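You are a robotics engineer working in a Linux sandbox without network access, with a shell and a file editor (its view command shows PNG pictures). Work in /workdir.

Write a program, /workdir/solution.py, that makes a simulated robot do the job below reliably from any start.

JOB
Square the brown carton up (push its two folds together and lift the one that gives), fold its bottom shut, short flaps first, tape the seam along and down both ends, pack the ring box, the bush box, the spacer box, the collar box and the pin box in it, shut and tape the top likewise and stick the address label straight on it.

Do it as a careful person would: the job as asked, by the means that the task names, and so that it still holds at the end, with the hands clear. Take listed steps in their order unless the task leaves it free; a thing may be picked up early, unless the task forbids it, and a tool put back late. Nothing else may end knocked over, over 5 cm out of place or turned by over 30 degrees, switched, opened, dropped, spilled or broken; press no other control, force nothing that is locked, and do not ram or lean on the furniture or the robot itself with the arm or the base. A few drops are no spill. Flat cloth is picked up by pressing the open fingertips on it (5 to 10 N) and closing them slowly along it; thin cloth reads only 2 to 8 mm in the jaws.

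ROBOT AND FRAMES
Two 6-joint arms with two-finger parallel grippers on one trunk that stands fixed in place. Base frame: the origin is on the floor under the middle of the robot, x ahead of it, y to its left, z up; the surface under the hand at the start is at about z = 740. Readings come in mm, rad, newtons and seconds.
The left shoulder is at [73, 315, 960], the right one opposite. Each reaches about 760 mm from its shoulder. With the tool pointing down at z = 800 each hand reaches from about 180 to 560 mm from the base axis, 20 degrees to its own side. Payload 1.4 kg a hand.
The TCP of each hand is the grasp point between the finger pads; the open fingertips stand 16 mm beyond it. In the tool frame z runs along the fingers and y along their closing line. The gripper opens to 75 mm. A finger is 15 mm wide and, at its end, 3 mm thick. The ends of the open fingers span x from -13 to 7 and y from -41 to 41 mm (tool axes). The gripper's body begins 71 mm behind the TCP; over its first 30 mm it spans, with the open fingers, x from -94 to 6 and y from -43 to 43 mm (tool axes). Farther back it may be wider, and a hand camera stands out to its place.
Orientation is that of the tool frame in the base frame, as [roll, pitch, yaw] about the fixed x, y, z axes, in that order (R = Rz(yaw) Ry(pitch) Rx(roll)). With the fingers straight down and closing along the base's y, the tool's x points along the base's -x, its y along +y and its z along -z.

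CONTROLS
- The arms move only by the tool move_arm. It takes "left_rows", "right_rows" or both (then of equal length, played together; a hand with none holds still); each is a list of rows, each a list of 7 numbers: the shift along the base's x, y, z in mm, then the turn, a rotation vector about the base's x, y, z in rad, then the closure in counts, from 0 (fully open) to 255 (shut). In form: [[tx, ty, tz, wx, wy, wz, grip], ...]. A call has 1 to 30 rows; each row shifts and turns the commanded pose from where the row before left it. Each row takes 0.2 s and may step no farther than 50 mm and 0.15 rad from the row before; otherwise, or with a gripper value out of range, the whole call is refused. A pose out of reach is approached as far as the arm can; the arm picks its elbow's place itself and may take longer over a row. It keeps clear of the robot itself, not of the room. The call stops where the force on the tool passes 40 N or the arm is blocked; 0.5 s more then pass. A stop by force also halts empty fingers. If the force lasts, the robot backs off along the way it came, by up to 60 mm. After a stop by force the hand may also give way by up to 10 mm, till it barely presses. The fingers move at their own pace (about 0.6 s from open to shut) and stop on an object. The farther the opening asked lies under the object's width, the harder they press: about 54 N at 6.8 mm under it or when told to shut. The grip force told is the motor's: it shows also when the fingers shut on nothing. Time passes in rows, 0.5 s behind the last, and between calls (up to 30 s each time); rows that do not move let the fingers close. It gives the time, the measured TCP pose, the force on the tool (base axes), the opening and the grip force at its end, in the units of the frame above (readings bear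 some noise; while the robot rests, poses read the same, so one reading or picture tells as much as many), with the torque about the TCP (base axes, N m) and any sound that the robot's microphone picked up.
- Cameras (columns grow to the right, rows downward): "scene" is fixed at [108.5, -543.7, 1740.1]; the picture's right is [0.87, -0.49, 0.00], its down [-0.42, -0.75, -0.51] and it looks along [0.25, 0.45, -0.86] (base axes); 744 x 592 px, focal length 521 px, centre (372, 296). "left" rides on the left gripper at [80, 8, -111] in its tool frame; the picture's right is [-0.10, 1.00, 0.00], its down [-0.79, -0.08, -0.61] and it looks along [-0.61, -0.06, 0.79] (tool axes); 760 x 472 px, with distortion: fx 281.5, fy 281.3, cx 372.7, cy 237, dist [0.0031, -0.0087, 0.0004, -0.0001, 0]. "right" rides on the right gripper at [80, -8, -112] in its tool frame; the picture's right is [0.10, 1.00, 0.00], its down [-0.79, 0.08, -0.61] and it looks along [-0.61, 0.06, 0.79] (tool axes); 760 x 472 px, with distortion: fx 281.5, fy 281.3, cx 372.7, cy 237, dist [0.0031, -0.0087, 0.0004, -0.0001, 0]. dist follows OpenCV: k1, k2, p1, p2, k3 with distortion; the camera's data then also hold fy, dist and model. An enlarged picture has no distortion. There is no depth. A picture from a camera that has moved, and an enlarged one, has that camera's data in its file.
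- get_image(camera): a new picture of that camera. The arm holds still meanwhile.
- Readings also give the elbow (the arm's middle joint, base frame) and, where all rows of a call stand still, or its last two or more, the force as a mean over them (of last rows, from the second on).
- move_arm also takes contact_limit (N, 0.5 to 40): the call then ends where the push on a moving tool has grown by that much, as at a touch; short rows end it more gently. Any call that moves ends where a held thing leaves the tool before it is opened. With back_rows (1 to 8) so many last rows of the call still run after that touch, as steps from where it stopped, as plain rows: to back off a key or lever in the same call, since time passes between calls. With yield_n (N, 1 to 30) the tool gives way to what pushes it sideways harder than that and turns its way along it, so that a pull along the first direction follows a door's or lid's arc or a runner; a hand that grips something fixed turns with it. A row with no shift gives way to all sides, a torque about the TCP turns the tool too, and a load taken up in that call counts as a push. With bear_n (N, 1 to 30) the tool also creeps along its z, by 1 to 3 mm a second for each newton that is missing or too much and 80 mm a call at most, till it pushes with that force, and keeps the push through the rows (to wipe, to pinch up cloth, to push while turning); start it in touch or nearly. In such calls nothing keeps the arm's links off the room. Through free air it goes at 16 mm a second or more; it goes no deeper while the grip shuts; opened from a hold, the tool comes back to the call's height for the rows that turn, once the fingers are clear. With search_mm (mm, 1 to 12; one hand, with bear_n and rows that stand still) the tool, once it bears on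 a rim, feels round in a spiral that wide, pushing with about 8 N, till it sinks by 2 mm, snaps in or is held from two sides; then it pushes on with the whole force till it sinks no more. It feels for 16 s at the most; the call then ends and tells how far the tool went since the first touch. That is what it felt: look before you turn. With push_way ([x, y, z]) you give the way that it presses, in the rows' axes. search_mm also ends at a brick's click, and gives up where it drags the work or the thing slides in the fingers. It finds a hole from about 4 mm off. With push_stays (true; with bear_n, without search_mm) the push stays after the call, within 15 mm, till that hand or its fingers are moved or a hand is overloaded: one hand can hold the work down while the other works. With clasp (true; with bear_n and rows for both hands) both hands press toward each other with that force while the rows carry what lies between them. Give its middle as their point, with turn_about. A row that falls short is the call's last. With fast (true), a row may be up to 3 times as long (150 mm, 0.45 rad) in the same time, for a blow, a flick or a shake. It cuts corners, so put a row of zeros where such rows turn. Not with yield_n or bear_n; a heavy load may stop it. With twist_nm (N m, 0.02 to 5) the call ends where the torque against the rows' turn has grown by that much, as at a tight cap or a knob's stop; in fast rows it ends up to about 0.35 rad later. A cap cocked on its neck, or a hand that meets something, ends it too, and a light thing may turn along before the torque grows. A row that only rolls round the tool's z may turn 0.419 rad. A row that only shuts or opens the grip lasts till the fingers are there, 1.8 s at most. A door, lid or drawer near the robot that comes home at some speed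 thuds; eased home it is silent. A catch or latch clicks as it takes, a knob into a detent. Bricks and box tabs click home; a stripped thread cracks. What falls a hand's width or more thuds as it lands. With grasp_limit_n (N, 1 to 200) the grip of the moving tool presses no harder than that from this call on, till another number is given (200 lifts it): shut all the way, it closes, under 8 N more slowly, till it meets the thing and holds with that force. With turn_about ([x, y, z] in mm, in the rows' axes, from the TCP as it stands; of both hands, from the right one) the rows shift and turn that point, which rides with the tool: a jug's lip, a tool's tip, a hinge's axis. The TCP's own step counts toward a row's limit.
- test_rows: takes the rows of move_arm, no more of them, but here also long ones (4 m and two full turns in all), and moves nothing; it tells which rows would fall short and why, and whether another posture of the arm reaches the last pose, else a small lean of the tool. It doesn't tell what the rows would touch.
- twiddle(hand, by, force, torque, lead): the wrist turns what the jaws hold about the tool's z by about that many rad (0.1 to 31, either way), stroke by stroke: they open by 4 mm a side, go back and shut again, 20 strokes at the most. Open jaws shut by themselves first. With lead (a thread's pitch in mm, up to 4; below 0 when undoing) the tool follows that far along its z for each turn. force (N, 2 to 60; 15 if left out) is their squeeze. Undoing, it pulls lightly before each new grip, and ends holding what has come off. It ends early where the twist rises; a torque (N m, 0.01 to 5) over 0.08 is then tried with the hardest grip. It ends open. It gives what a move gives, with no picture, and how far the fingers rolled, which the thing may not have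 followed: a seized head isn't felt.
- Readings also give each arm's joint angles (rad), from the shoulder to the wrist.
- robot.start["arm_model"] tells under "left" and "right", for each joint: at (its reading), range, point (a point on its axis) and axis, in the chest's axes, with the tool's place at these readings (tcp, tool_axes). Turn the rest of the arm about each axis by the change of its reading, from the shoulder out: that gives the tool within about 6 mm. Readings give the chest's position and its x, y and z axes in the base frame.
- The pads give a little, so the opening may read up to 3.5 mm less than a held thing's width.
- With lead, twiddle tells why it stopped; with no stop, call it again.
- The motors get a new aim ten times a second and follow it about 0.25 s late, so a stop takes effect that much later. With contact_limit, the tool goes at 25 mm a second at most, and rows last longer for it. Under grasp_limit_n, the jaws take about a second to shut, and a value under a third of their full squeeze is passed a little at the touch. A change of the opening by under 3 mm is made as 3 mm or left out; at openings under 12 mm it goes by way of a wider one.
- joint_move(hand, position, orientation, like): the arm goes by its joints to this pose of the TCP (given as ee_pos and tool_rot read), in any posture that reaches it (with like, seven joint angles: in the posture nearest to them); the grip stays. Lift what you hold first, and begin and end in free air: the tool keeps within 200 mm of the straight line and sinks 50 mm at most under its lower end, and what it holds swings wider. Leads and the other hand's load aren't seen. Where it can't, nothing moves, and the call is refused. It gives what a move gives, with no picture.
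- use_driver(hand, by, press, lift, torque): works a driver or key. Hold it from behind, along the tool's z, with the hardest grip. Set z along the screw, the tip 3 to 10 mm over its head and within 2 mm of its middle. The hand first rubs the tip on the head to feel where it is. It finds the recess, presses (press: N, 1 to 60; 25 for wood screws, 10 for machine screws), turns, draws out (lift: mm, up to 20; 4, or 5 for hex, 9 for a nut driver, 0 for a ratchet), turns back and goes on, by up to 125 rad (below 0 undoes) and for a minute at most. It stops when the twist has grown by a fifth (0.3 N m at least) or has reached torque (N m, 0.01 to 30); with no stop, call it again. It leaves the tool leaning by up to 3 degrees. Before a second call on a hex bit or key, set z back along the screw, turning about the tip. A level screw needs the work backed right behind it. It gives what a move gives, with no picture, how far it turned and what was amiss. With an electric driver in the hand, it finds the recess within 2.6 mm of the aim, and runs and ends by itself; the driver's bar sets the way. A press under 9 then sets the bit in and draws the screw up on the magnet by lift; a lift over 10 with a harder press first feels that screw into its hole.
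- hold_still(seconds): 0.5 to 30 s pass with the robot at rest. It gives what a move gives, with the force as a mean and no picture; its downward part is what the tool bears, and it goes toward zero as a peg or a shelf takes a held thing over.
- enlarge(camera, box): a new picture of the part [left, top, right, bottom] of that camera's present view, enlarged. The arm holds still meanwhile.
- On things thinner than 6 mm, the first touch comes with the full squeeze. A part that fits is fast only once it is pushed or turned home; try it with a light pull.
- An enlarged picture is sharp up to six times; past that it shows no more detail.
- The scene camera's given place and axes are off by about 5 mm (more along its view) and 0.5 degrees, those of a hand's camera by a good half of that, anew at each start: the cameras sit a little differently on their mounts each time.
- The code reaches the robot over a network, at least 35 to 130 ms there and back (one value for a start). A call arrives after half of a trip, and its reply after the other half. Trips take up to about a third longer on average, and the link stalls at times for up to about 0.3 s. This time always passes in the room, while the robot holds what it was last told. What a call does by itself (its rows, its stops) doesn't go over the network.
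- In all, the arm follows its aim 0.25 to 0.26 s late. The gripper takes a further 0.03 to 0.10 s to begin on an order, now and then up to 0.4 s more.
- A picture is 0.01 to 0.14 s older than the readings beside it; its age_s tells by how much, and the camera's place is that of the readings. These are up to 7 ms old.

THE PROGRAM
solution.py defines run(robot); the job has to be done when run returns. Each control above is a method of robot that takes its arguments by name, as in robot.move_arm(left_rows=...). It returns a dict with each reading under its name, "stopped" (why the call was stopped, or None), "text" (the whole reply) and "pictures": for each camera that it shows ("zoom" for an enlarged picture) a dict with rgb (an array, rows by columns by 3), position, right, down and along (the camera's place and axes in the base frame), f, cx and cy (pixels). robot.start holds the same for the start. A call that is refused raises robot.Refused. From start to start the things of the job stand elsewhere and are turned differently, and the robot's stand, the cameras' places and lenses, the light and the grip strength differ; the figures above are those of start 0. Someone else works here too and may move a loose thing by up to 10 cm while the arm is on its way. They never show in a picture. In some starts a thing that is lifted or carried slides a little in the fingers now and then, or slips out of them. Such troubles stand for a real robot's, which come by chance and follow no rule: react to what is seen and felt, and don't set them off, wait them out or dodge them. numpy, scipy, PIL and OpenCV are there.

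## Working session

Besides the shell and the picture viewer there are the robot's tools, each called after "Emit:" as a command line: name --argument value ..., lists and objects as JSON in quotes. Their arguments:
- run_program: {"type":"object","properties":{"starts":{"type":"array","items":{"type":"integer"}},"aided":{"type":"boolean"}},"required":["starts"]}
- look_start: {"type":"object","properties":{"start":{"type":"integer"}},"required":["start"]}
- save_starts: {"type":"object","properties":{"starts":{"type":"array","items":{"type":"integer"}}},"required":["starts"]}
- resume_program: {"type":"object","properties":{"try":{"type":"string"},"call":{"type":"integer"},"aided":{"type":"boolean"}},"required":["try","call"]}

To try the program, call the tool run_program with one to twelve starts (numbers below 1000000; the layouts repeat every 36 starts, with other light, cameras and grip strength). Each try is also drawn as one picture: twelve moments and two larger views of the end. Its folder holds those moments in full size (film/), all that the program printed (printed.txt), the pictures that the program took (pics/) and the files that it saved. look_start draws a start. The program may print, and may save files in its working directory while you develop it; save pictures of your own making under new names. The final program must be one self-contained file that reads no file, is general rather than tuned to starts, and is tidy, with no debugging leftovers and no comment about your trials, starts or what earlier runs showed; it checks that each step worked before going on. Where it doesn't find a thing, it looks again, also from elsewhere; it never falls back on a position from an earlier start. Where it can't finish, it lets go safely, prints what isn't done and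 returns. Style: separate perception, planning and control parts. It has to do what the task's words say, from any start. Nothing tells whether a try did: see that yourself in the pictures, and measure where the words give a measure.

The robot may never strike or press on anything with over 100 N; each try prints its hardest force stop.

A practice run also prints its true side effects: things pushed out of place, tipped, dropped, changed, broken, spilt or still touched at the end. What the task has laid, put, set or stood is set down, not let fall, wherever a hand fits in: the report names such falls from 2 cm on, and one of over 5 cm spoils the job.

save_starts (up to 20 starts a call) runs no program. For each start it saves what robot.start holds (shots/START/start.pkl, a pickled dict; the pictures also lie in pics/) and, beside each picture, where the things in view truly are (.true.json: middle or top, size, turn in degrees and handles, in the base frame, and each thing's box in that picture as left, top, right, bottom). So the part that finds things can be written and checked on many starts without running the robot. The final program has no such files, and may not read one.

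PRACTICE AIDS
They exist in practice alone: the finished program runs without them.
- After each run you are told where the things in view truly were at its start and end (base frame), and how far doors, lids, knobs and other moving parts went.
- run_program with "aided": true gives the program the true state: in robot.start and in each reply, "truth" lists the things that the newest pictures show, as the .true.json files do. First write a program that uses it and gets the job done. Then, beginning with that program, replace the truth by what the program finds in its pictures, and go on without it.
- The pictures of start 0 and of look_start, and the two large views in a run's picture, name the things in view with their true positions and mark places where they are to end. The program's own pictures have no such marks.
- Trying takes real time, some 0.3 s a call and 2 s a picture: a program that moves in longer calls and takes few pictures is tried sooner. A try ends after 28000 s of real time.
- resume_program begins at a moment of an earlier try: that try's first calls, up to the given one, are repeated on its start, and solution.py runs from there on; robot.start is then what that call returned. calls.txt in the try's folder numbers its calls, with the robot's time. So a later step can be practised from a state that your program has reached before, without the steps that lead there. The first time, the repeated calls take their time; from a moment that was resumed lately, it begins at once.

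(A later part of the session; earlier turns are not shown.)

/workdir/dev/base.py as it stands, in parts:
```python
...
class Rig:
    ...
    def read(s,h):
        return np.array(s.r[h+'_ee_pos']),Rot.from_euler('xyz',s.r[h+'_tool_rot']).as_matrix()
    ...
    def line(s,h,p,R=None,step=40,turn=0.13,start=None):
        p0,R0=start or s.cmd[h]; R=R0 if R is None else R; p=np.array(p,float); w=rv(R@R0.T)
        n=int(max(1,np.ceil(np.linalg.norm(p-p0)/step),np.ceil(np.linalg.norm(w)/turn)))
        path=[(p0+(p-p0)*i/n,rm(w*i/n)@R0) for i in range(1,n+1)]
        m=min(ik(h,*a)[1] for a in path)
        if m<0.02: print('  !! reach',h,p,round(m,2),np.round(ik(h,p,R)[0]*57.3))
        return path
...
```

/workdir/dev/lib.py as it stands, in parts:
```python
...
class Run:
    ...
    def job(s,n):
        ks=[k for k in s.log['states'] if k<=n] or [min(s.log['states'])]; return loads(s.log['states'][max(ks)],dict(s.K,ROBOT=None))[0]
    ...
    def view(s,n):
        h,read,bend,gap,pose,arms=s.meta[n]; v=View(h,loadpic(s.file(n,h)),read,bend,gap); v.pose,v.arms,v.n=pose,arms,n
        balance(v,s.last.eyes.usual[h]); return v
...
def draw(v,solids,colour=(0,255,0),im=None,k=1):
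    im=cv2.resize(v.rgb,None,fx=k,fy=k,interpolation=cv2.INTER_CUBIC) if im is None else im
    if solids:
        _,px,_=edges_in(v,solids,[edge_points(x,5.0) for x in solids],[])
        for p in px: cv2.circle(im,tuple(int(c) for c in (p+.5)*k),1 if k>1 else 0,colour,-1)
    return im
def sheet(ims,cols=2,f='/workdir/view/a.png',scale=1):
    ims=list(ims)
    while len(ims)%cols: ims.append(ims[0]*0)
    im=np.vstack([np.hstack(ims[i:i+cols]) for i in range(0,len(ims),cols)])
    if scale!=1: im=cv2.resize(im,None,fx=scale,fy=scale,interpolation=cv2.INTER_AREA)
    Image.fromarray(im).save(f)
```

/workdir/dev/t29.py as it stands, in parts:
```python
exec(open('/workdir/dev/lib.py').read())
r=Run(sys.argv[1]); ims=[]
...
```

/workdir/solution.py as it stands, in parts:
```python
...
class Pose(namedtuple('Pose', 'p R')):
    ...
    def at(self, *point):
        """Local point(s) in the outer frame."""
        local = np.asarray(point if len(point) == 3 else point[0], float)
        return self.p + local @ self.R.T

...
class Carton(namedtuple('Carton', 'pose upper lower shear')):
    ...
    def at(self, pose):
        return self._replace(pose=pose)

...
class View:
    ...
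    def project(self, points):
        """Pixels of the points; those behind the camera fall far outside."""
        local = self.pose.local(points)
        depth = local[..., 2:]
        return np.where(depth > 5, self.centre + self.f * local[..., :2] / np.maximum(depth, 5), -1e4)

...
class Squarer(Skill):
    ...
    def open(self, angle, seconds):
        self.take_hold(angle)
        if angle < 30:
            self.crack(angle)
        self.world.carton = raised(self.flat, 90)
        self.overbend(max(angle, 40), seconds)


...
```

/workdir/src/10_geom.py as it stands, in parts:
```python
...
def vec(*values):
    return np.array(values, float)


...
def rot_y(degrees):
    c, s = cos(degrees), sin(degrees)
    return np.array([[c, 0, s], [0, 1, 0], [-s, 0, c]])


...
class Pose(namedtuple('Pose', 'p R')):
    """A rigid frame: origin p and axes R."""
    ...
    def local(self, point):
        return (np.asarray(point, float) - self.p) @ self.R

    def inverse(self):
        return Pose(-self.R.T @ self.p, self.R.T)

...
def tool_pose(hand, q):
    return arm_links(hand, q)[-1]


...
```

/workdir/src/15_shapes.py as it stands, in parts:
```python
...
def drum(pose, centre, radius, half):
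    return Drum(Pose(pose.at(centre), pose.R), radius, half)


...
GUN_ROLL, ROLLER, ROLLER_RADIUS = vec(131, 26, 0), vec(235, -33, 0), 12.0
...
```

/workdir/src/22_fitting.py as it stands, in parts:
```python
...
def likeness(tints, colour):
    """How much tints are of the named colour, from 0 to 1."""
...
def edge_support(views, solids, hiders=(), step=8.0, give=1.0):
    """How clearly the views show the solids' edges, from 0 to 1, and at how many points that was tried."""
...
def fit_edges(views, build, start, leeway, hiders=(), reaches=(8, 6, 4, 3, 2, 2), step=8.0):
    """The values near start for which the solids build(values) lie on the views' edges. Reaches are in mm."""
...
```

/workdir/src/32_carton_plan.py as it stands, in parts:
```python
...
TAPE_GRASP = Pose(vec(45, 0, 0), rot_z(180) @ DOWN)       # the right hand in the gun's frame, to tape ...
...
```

Emit:
resume_program --try "083_start1" --call 622 --aided true

```text
start 1: the program ran to its end; ended at 1537 s after 206 calls; force stops 0; side effects: none; picture: runs/088_start1/film.png
truly, at the start (base frame, mm): brown carton middle [441.0, 65.0, 742.0], turned -90.0 degrees; ring box middle [463.0, 315.0, 760.0], turned 2.0 degrees; brown carton inside top [397.0, 65.0, 828.0], turned -90.0 degrees; bush box middle [372.0, 427.0, 757.0], turned 162.0 degrees; spacer box middle [546.0, 300.0, 755.0], turned 70.0 degrees; collar box middle [467.0, 410.0, 756.0], turned 5.0 degrees; pin box middle [531.0, -488.0, 754.0], turned 36.0 degrees; address label middle [664.0, 286.0, 815.0], turned -88.0 degrees; brown carton back bottom flap middle [347.0, -105.0, 752.0], turned to 0.0 degrees (shut 90.0, open 0.0); brown carton front bottom flap middle [347.0, 65.0, 742.0],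 turned to 0.0 degrees (shut 90.0, open 0.0); brown carton right bottom flap middle [350.0, -140.0, 745.0], turned to -0.0 degrees (shut 90.0, open 0.0); brown carton left bottom flap middle [352.0, 100.0, 749.0], turned to 0.0 degrees (shut 90.0, open 0.0); brown carton back wall middle [440.0, -105.0, 752.0], turned to 178.0 degrees (shut 90.0, open 0.0); brown carton left wall middle [441.0, 100.0, 749.0], turned to 2.0 degrees (shut 90.0, open 0.0); brown carton back top flap middle [534.0, -106.0, 752.0], turned to 0.0 degrees (shut 90.0, open 0.0); brown carton front top flap middle [535.0, 64.0, 742.0], turned to 0.0 degrees (shut 90.0, open 0.0)
truly, at the end (base frame, mm): brown carton middle [543.0, -34.0, 792.0], turned -56.0 degrees; pin box middle [467.0, -82.0, 795.0], turned 34.0 degrees; address label middle [664.0, 286.0, 815.0], turned -88.0 degrees; brown carton left wall middle [402.0, 18.0, 792.0], turned to 90.4 degrees (shut 90.0, open 0.0); brown carton left top flap middle [426.0, -18.0, 842.0], turned to 86.4 degrees (shut 90.0, open 0.0); brown carton front top flap middle [517.0, -52.0, 874.0], turned to 44.9 degrees (shut 90.0, open 0.0); brown carton right top flap middle [515.0, -148.0, 839.0], turned to 90.6 degrees (shut 90.0, open 0.0); brown carton back wall middle [398.0, -131.0, 792.0], turned to 89.6 degrees (shut 90.0, open 0.0); brown carton back top flap middle [409.0, -124.0, 884.0], turned to 17.0 degrees (shut 90.0, open 0.0); brown carton right wall middle [539.0, -184.0, 792.0], turned to 90.4 degrees (shut 90.0, open 0.0); red tape gun middle [445.0, -511.0, 769.0], turned -90.0 degrees; twine spool middle [660.0, -520.0, 785.0], turned -90.0 degrees; label feeder middle [690.0, 286.0, 777.0], turned -88.0 degrees; oiled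 paper roll middle [890.0, -400.0, 865.0], turned -90.0 degrees
truly, parts that move: brown carton back bottom flap turns from 90 (shut) to 0 (open) degrees: 0 at the start, 0 to 90 on the way, 90 at the end; brown carton front bottom flap turns from 90 (shut) to 0 (open) degrees: 0 at the start, 0 to 0 on the way, 0 at the end; brown carton right bottom flap turns from 90 (shut) to 0 (open) degrees: -0 at the start, -0 to 89.7 on the way, 89.7 at the end; brown carton left bottom flap turns from 90 (shut) to 0 (open) degrees: 0 at the start, 0 to 0 on the way, 0 at the end; brown carton back wall turns from 90 (shut) to 0 (open) degrees: 178 at the start, 89.5 to 178 on the way, 89.6 at the end; brown carton left wall turns from 90 (shut) to 0 (open) degrees: 2 at the start, 2 to 90.5 on the way, 90.4 at the end; brown carton back top flap turns from 90 (shut) to 0 (open) degrees: 0 at the start, 0 to 17.1 on the way, 17 at the end; brown carton front top flap turns from 90 (shut) to 0 (open) degrees: 0 at the start, 0 to 45.2 on the way, 44.9 at the end
```

```bash
cd /workdir && grep -v "> put\|> pick\| gap \|red tape gun" runs/088_start1/trace.txt | cut -c1-170 | sed 's/ | wall.*//' ; ls runs/088_start1/pics | tail -1
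```

```text
 626  1147s carton [455.3 -86.3  33.5] z 792 up 1.00 shear -0.4 l=87 r=89 n=18 f=45 fit 0.93 moved [2.3 2.3 1.6] err [0.8 2.8 0.4] | rb=90 bt=17 ft=45 lt=86 rt=91 bw=90 l
 640  1173s lifted 1 21.8
 644  1183s       true handle [-311.9    7.5  184.2] lean -20.6 side 0.1 tilt 90 yaw 1 | read [-312.    -0.   180.7] lean -20.7 side -0.3
 647  1188s STRIP 0 7 -15
 648  1190s    roll (-155, -70, -15)  [-153.2    1.1  -74.9]
 650  1193s    roll (-134.7, -70, -15) [2.4 0. ] [-135.6    0.4  -74.9]
 651  1194s   ! heard: rip
 651  1194s    roll (-134.7, -70, -15) [4.5 0. ] [-134.8    0.4  -75.5]
 652  1195s    roll (-134.7, -70, -15) [7. 0.] [-135.2    0.1  -74.7]
 653  1197s   ! heard: rip
 653  1197s    roll (-134.7, -50, -15) (7, 0) [-133.7    1.7  -59.2]
 654  1198s    roll (-134.7, -30, -15) (7, 0) [-133.1    1.   -39.5]
 656  1199s       true handle [-228.8    7.6  181.4] lean -15.6 side -0.3 tilt 90 yaw 1 | read [-226.7   -1.   178.6] lean -15.2 side -0.5
 657  1201s    roll (-134.7, -8, -15) (7, 0) [-131.9    2.5  -15.1]
 658  1202s    roll (-137.7, -8, -15)  [-134.1    3.2  -12.8]
 659  1204s   ! heard: snap
 659  1204s    roll (-230, 20, -20)  [-228.8   -0.4   17.4]
 659  1204s STRIP 0 7 -35
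 660  1207s    roll (-155, -70, -35)  [-156.4   -0.4  -72.8]
 663  1212s   ! heard: rip
 663  1212s    roll (-134.7, -70, -35) [2.4 0. ] [-135.1   -0.5  -75.1]
 664  1213s    roll (-134.7, -70, -35) [4.5 0. ] [-135.3   -0.6  -76.1]
 665  1214s    roll (-134.7, -70, -35) [7. 0.] [-134.3   -1.2  -75.8]
 666  1216s   ! heard: rip
 666  1216s    roll (-134.7, -50, -35) (7, 0) [-132.4    2.3  -57.4]
 667  1218s    roll (-134.7, -30, -35) (7, 0) [-131.4    1.9  -37.7]
 669  1218s       true handle [-300.3    9.4  136.1] lean -35.9 side -0.2 tilt 89 yaw 1 | read [-296.3   -0.5  132.7] lean -36.0 side -0.8
 670  1220s    roll (-134.7, -8, -35) (7, 0) [-132.6    1.8  -17. ]
 671  1221s    roll (-137.7, -8, -35)  [-134.4    2.7  -11.8]
 672  1223s   ! heard: snap
 672  1223s    roll (-230, 20, -20)  [-226.9   -0.7   16.3]
 672  1223s STRIP 52 7 -35
 673  1226s    roll (-155, -70, -35)  [-154.     0.6  -72.1]
 676  1230s    roll (-134.7, -70, -35) [2.4 0. ] [-135.8   -0.7  -75. ]
 677  1232s    roll (-134.7, -70, -35) [4.5 0. ] [-134.6   -0.9  -75.6]
 678  1233s    roll (-134.7, -70, -35) [7. 0.] [-133.4    0.1  -74.1]
 679  1235s    roll (-134.7, -50, -35) (7, 0) [-133.5    1.   -53.6]
 680  1236s    roll (-134.7, -30, -35) (7, 0) [-132.4    1.2  -35.7]
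 682  1237s       true handle [-299.4    8.7  137.7] lean -36.2 side -0.2 tilt 90 yaw 0 | read [-296.8   -0.2  135.9] lean -35.7 side -0.4
 683  1239s    roll (-134.7, -8, -35) (7, 0) [-131.9    1.2  -12.1]
 684  1240s    roll (-137.7, -8, -35)  [-135.2    1.9   -8.9]
 685  1242s    roll (-230, 20, -20)  [-229.    -0.2   16.5]
 685  1242s STRIP -45 7 -25
 686  1245s    roll (-155, -70, -25)  [-152.3    1.8  -73.4]
 689  1250s    roll (-134.7, -70, -25) [2.4 0. ] [-134.6    0.7  -74.6]
 690  1251s    roll (-134.7, -70, -25) [4.5 0. ] [-135.7    0.3  -75. ]
 691  1252s    roll (-134.7, -70, -25) [7. 0.] [-134.4    0.1  -75.1]
 692  1254s    roll (-134.7, -50, -25) (7, 0) [-132.     0.4  -58.4]
 693  1255s    roll (-134.7, -30, -25) (7, 0) [-130.8    3.8  -39. ]
 695  1256s       true handle [-267.1   10.5  161. ] lean -25.5 side -0.4 tilt 89 yaw 1 | read [-263.6    0.8  158.3] lean -26.0 side -0.7
 696  1258s    roll (-134.7, -8, -25) (7, 0) [-130.9    3.6  -18.7]
 697  1259s    roll (-137.7, -8, -25)  [-133.5    4.1  -15.3]
 698  1261s    roll (-230, 20, -20)  [-227.4   -1.1   18.4]
 702  1274s       true handle [-342.5  -36.4  231.8] lean -19.3 side 0.7 tilt 90 yaw 0 | read [-342.3  -44.3  226.9] lean -20.0 side -0.0
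 723  1312s lifted 1 21.8
 727  1322s       true handle [-311.1    7.   185.2] lean -20.6 side 0.9 tilt 90 yaw -1 | read [-310.1   -0.5  181.1] lean -20.4 side -0.2
 730  1334s       true handle [-310.2    6.4  183.2] lean -21.0 side 0.4 tilt 90 yaw 0 | read [-309.1   -1.2  180.2] lean -20.5 side -0.3
 751  1372s lifted 1 21.8
 755  1382s       true handle [-309.5    5.8  178.2] lean -21.1 side 0.4 tilt 90 yaw 0 | read [-310.9   -1.4  180.2] lean -20.4 side -0.1
 758  1394s       true handle [-308.1    6.1  176.2] lean -20.7 side 0.9 tilt 90 yaw 0 | read [-309.9   -2.   178.5] lean -20.6 side -0.2
 779  1432s lifted 2 21.8
 783  1442s       true handle [-313.     5.9  181.2] lean -21.1 side 0.4 tilt 90 yaw -1 | read [-312.6   -2.1  178.4] lean -20.6 side -0.2
 786  1454s       true handle [-311.7    6.1  179.2] lean -21.0 side 0.4 tilt 90 yaw 0 | read [-311.3   -2.5  175.9] lean -20.9 side -0.5
 809  1495s lifted 1 21.8
 813  1505s       true handle [-311.6    6.2  184.2] lean -21.1 side 0.4 tilt 90 yaw 0 | read [-310.9   -2.8  181.7] lean -20.1 side 0.0
 816  1516s       true handle [-310.     5.   182.2] lean -20.5 side 0.1 tilt 90 yaw 1 | read [-309.6   -3.3  179.1] lean -20.4 side -0.2
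903_right.png
```

```bash
cd /workdir && python3 - <<'E'
exec(open('dev/lib.py').read())
r=Run('088_start1'); ns=sorted(r.meta); print(ns)
a=r.view(ns[-1]).rgb; b=r.view(644).rgb
seam=r.last.world.carton.seam; v=r.view(ns[-1])
# rectified right wall
W,Z=np.meshgrid(np.arange(-95,95,0.25),np.arange(8,-110,-0.25))
P=seam.at(np.stack([np.full(W.shape,-122.7),W,Z],-1)); px=v.project(P).astype(np.float32)
rect=cv2.remap(v.rgb,px[...,0],px[...,1],cv2.INTER_CUBIC)
for z in range(0,-110,-10): y=int((8-z)*4); cv2.line(rect,(0,y),(25,y),(255,255,255),1); cv2.putText(rect,str(z),(28,y+4),0,0.4,(255,255,255))
sheet([rect[:472,:760],b])
E
grep -n "TAB\|tab" runs/052_start6/solution.py | head; grep -n "rip" -B3 runs/049_start6/printed.txt | cut -c1-120 | head -30
```

```text
[625, 626, 631, 640, 644, 656, 669, 682, 695, 702, 716, 723, 727, 730, 744, 751, 755, 758, 772, 779, 783, 786, 800, 809, 813, 816, 828]
15:TABLE = 740.0
123:def flat_pose(x, y, yaw, z=TABLE):
333:        """The same carton with its lowest point on the table."""
335:        return self.at(self.pose.shifted(0, 0, TABLE - low))
376:    """How far the arm is from the solids and the table."""
378:    return min(clearance(points, solids), points[:, 2].min() - TABLE)
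486:    """A quarter turn forward about the carton's length, just clear of the table, that ends at goal (x, y, yaw)."""
762:    """Moves the arms among the things on the table."""
839:TAB, WALL = 54.0, LENGTH / 2 + 2.7 + ROLLER_RADIUS        # the roller's way down an end wall, and its u there
984:    R=g['right'].body._replace(q=solve_arm('right',T.hand(132,-TAB,62))[0])
23-== mark 456 held t 721.5
24-457 (-160, -52, -15) [-163.3    1.3  -49.8  -14.9] [ 0.1 -1.2  0.8]
25-== mark 459 ready t 726.2
26:  !! 460 heard: rip
27-460 (-136, -52, -15) [-141.2   -4.7  -44.4  -14.1] [  8.5 -10.   -7.2]
28-   #461 lb=90 bt=90 ft=90 lt=90 rt=93 bw=91 lw=89 [531.0, -51.0, 792.0] [240.0, 101.0, 4.0] -72.0 90
29:  !! 462 heard: rip
30-462 (-136, -12, -15) [-129.4    4.   -14.6  -16. ] [  2.   -7.3 -10.3]
31-   #463 bb=90 fb=90 bt=90 ft=90 lt=90 rt=93 bw=91 [526.0, -41.0, 792.0] [240.0, 101.0, 4.0] -73.0 90
32-464 (-116, 25, -15) [-122.1    0.    27.9  -14.4] [ 8.  -1.6 -4.1]
33:  !! 465 heard: rip
```

View /workdir/view/a.png

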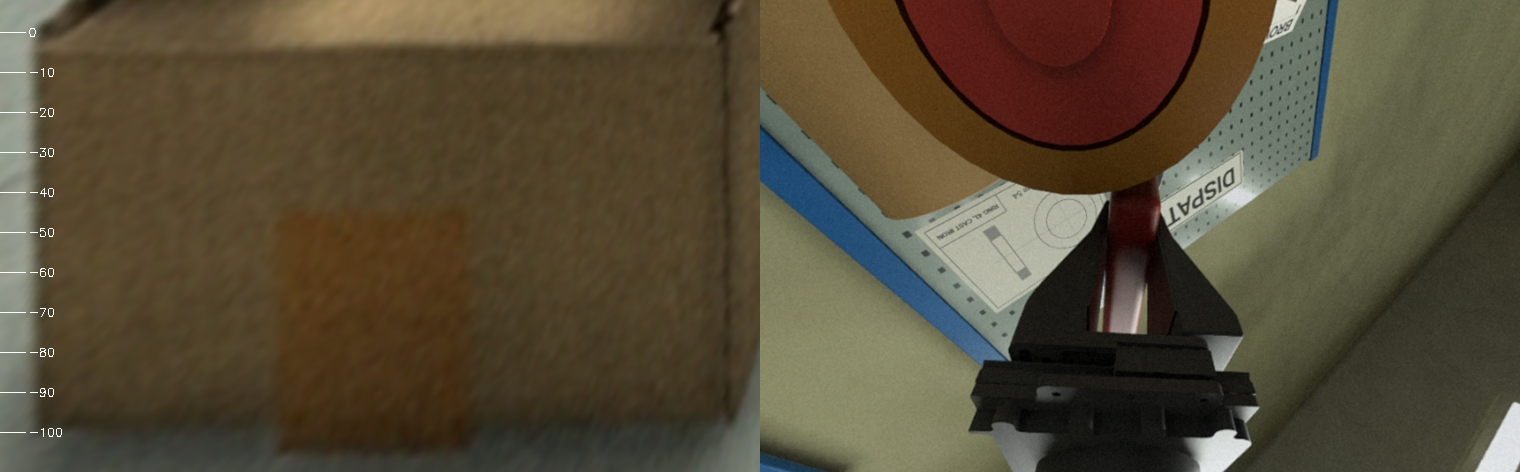

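```bash
cd /workdir && grep -n "def gun_grasp" -A4 src/*.py; grep -n "^Grasp\|class Grasp" -A14 src/34_table_plan.py | head -40; grep -n "def tape_places" -A32 src/26_carton.py; python3 - <<'E'
exec(open('dev/lib.py').read())
r=Run('088_start1')
def rings(gun): return [drum(gun,GUN_ROLL,54,27), drum(gun,GUN_ROLL,39,27.5)]
ims=[]
for n in [640,644,656,669,682,695,702,723,727,751,755,779,783,809,813]:
    v=r.view(n); j=r.job(n); arm=j.rig['right']; tool=tool_pose('right',v.read+arm.fault[:6]+v.bend)
    gun=lambda a: tool@(TAPE_GRASP@Pose(vec(a[0],0,a[1]),rot_y(a[2]))).inverse()
    out=[]
    for rad_ in (38,39,40):
        b=lambda a:[drum(gun(a),GUN_ROLL,54,27), drum(gun(a),GUN_ROLL,rad_,27.5)]
        a=fit_edges([v],b,(0,0,0),(8,4,10),step=3.0); out+=[a,'%.2f'%edge_support([v],b(a),step=3.0)[0]]
    print(n,*out, gun((0,0,0)).local(gun(a).at(ROLLER))-ROLLER)
    if n in(644,779): ims.append(draw(v,b(a)))
sheet(ims)
E
```

```text
src/34_table_plan.py:104:def gun_grasp(hold):
src/34_table_plan.py-105-    return Grasp('right', hold, hold, 20.0, 50.0)
src/34_table_plan.py-106-
src/34_table_plan.py-107-
src/34_table_plan.py-108-def gun_sweep(gun):
7:Grasp = namedtuple('Grasp', 'hand hold held width gap')     # the tool in the thing's frame, before and after it shuts
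8-HOVER, BERTH = 55.0, 10.0
9-SLOTS = {'ring box': (0, 76, 0), 'bush box': (0, 76, 40), 'spacer box': (31, 2, 0),
10-         'collar box': (-28, 2, 0), 'pin box': (0, 6, 32)}        # across, along and height over the carton's floor
11-
12-
13-def hand_for(pose):
14-    return 'left' if pose.p[1] > -80 else 'right'
15-
16-
17-def box_grasps(box, tilted=False):
18-    """Ways (cost, grasp) to take a box from above."""
19-    options = []
20-    for turn, lean, roll, shift in product((0, 180, 90, 270), (0, 12, -12, 25, -25, 40, -40),
21-                                           (0, 12, -12, 22, -22) if tilted else (0,), (0, 12, -12)):
107:def tape_places(carton):
108-    """The tape's way along the seam and down the left end: rows of points on it and on either side, and the way they face."""
109-    seam, across = carton.seam, (-52, -8, 0, 8, 52)
110-    return [(seam.at(np.array([[(u, w, 0) for w in across] for u in range(-112, 113, 8)])), UP),
111-            (seam.at(np.array([[(LENGTH / 2 + 2.7, w, -z) for w in across] for z in range(12, 41, 4)])), seam.R[:, 0])]
112-
113-
114-def face_tints(views, points, facing):
115-    """The tints of points on a face in the best view of it, NaN where they are hidden; None if no view shows it well."""
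116-    best = (0, None)
117-    for view in views:
118-        pixels = view.project(points)
119-        shown = view.shows(pixels) & ~hidden(view.pose.p, points, view.arms)
120-        squareness = unit(view.pose.p - points.reshape(-1, 3).mean(axis=0)) @ facing
121-        if shown.mean() > 0.7 and squareness > 0.35 and squareness * shown.mean() > best[0]:
122-            best = (squareness * shown.mean(), np.where(shown[..., None], sample(view.tints, pixels), np.nan))
123-    return best[1]
124-
125-
126-def tape_share(tints):
127-    """How much of a way shows tape, which is redder than the card on either side."""
128-    redder = tints[:, 1:-1, 0] - np.nanmedian(tints[:, [0, -1], 0])
129-    return (redder[np.isfinite(redder)] > 0.045).mean()
640 [0.7 1.8 1.2] 0.97 [1.2 6.1 4.6] 0.92 [0.8 8.9 6.1] 0.79 [ -0.9   0.  -11.4]
644 [3.7 4.9 4.6] 0.82 [2.3 7.5 4.6] 0.83 [ 3.6 11.6  8.4] 0.78 [ -3.9   0.  -15.9]
656 [2.5 9.4 6. ] 0.71 [ 4.4 11.5  9.5] 0.71 [ 2.2 13.8  8.2] 0.73 [ -2.1   0.  -13.3]
669 [2.  9.9 4.5] 0.75 [ 4.9 13.3  9.5] 0.68 [ 4.2 10.4  8.9] 0.47 [ -4.8  -0.  -18.5]
682 [0.8 9.9 4.5] 0.74 [ 3.8 13.5  9.8] 0.67 [ 3.4 10.4  9.3] 0.48 [ -4.2   0.  -19.8]
695 [1.4 9.8 4.7] 0.76 [ 3.2 11.7  8.2] 0.65 [1.9 7.5 6.5] 0.45 [ -2.3   0.  -13.9]
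702 [3.2 9.5 6.7] 0.75 [ 5.  11.1  9.8] 0.73 [ 3.1 12.7  8.4] 0.75 [ -3.3   0.  -14.9]
723 [1.1 0.9 1.3] 0.97 [1.3 5.1 4.5] 0.93 [0.9 7.8 6.1] 0.76 [ -1.2  -0.  -12.2]
727 [3.  9.3 6.9] 0.86 [ 2.2 10.7  6.9] 0.82 [ 4.2 11.7  9.5] 0.78 [ -4.8  -0.  -19.1]
751 [0.3 1.3 1.6] 0.97 [0.5 5.5 4.7] 0.92 [0.4 8.5 6.6] 0.80 [ -0.7  -0.  -13.2]
755 [-3.9  2.3  1.1] 0.91 [-2.6  7.6  5.6] 0.88 [-2.8 10.6  7.2] 0.78 [  2.6   0.  -13.5]
779 [-0.   1.6  1.1] 0.97 [0.1 5.7 4.1] 0.94 [-0.3  8.3  5.5] 0.71 [  0.2   0.  -10.1]
783 [2.4 9.9 6.8] 0.88 [1.6 8.  5. ] 0.86 [ 3.2 11.9  8.8] 0.80 [ -3.6   0.  -16.7]
809 [0.  3.7 0.9] 0.95 [0.7 8.  4.5] 0.90 [ 0.6 11.   6.3] 0.80 [-0.5 -0.  -9.8]
813 [ 2.3 10.9  7.2] 0.88 [ 1.  12.3  6.7] 0.85 [ 2.6 12.8  8.4] 0.79 [ -2.8   0.  -14.9]
```

```bash
cd /workdir && python3 - <<'E'
exec(open('dev/lib.py').read())
r=Run('088_start1')
ims=[]
for n in [640,644,656,669,682,695,702,723,727,751,755,779,783,809,813]:
    v=r.view(n); j=r.job(n); arm=j.rig['right']; tool=tool_pose('right',v.read+arm.fault[:6]+v.bend)
    gun=lambda a: tool@(TAPE_GRASP@Pose(vec(a[0],0,0),rot_y(a[1]))).inverse()
    out=[]
    for rs in ((54,37.5),(54,),(37.5,)):
        b=lambda a:[drum(gun(a),GUN_ROLL,x,27+0.02*(54-x)) for x in rs]
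        a=fit_edges([v],b,(0,0),(8,10),step=3.0,reaches=(6,4,3,2,1.5,1.5)); out+=[a,'%.2f'%edge_support([v],b(a),step=3.0,give=2)[0]]
        if n in(640,644) and len(rs)==2: ims.append(draw(v,b(a))[:300])
    print(n,*out,'%.0f'%(likeness(v.tints,'red')[:200]).sum())
sheet(ims)
E
```

```text
640 [ 0.8 -0.2] 0.97 [ 0.6 -0.2] 0.95 [-1.9 -1.3] 0.93 31856
644 [3.3 1.1] 0.84 [ 1.2 -1.7] 0.84 [ 1.2 -0.1] 0.93 34209
656 [ 1.6 -0.6] 0.68 [ 0.9 -2.5] 0.72 [ 0.5 -1.2] 0.81 34302
669 [ 1.9 -1.6] 0.63 [5.9 3.7] 0.57 [ 1. -2.] 0.75 33876
682 [ 0.8 -1.5] 0.63 [ 0.2 -3. ] 0.71 [-0.2 -1.8] 0.76 34038
695 [ 0.8 -1.7] 0.65 [5. 4.] 0.58 [-0. -2.] 0.74 33972
702 [ 2.3 -0.2] 0.71 [ 1.2 -2.1] 0.70 [ 1.2 -0.7] 0.84 34183
723 [1.3 0.6] 0.97 [1.  0.6] 0.95 [1.1 0.1] 0.93 30977
727 [3.3 1.6] 0.85 [ 1.6 -0.9] 0.85 [1.4 0.4] 0.93 33295
751 [0.3 0.5] 0.97 [0.1 0.6] 0.95 [ 0.  -0.1] 0.93 30559
755 [-3.9 -0.5] 0.94 [-4.1 -0.6] 0.91 [-4.3 -1.1] 0.92 29125
779 [-0.  -0.2] 0.97 [-0.1 -0.1] 0.95 [-0.2 -0.6] 0.93 30841
783 [3.  1.5] 0.84 [ 1.  -1.2] 0.87 [0.8 0.2] 0.93 33114
809 [ 0.3 -1.3] 0.97 [-0.1 -1.7] 0.95 [-1.  -0.8] 0.93 32197
813 [2.  0.3] 0.83 [ 0.  -2.5] 0.85 [-0.3 -1. ] 0.93 34321
```

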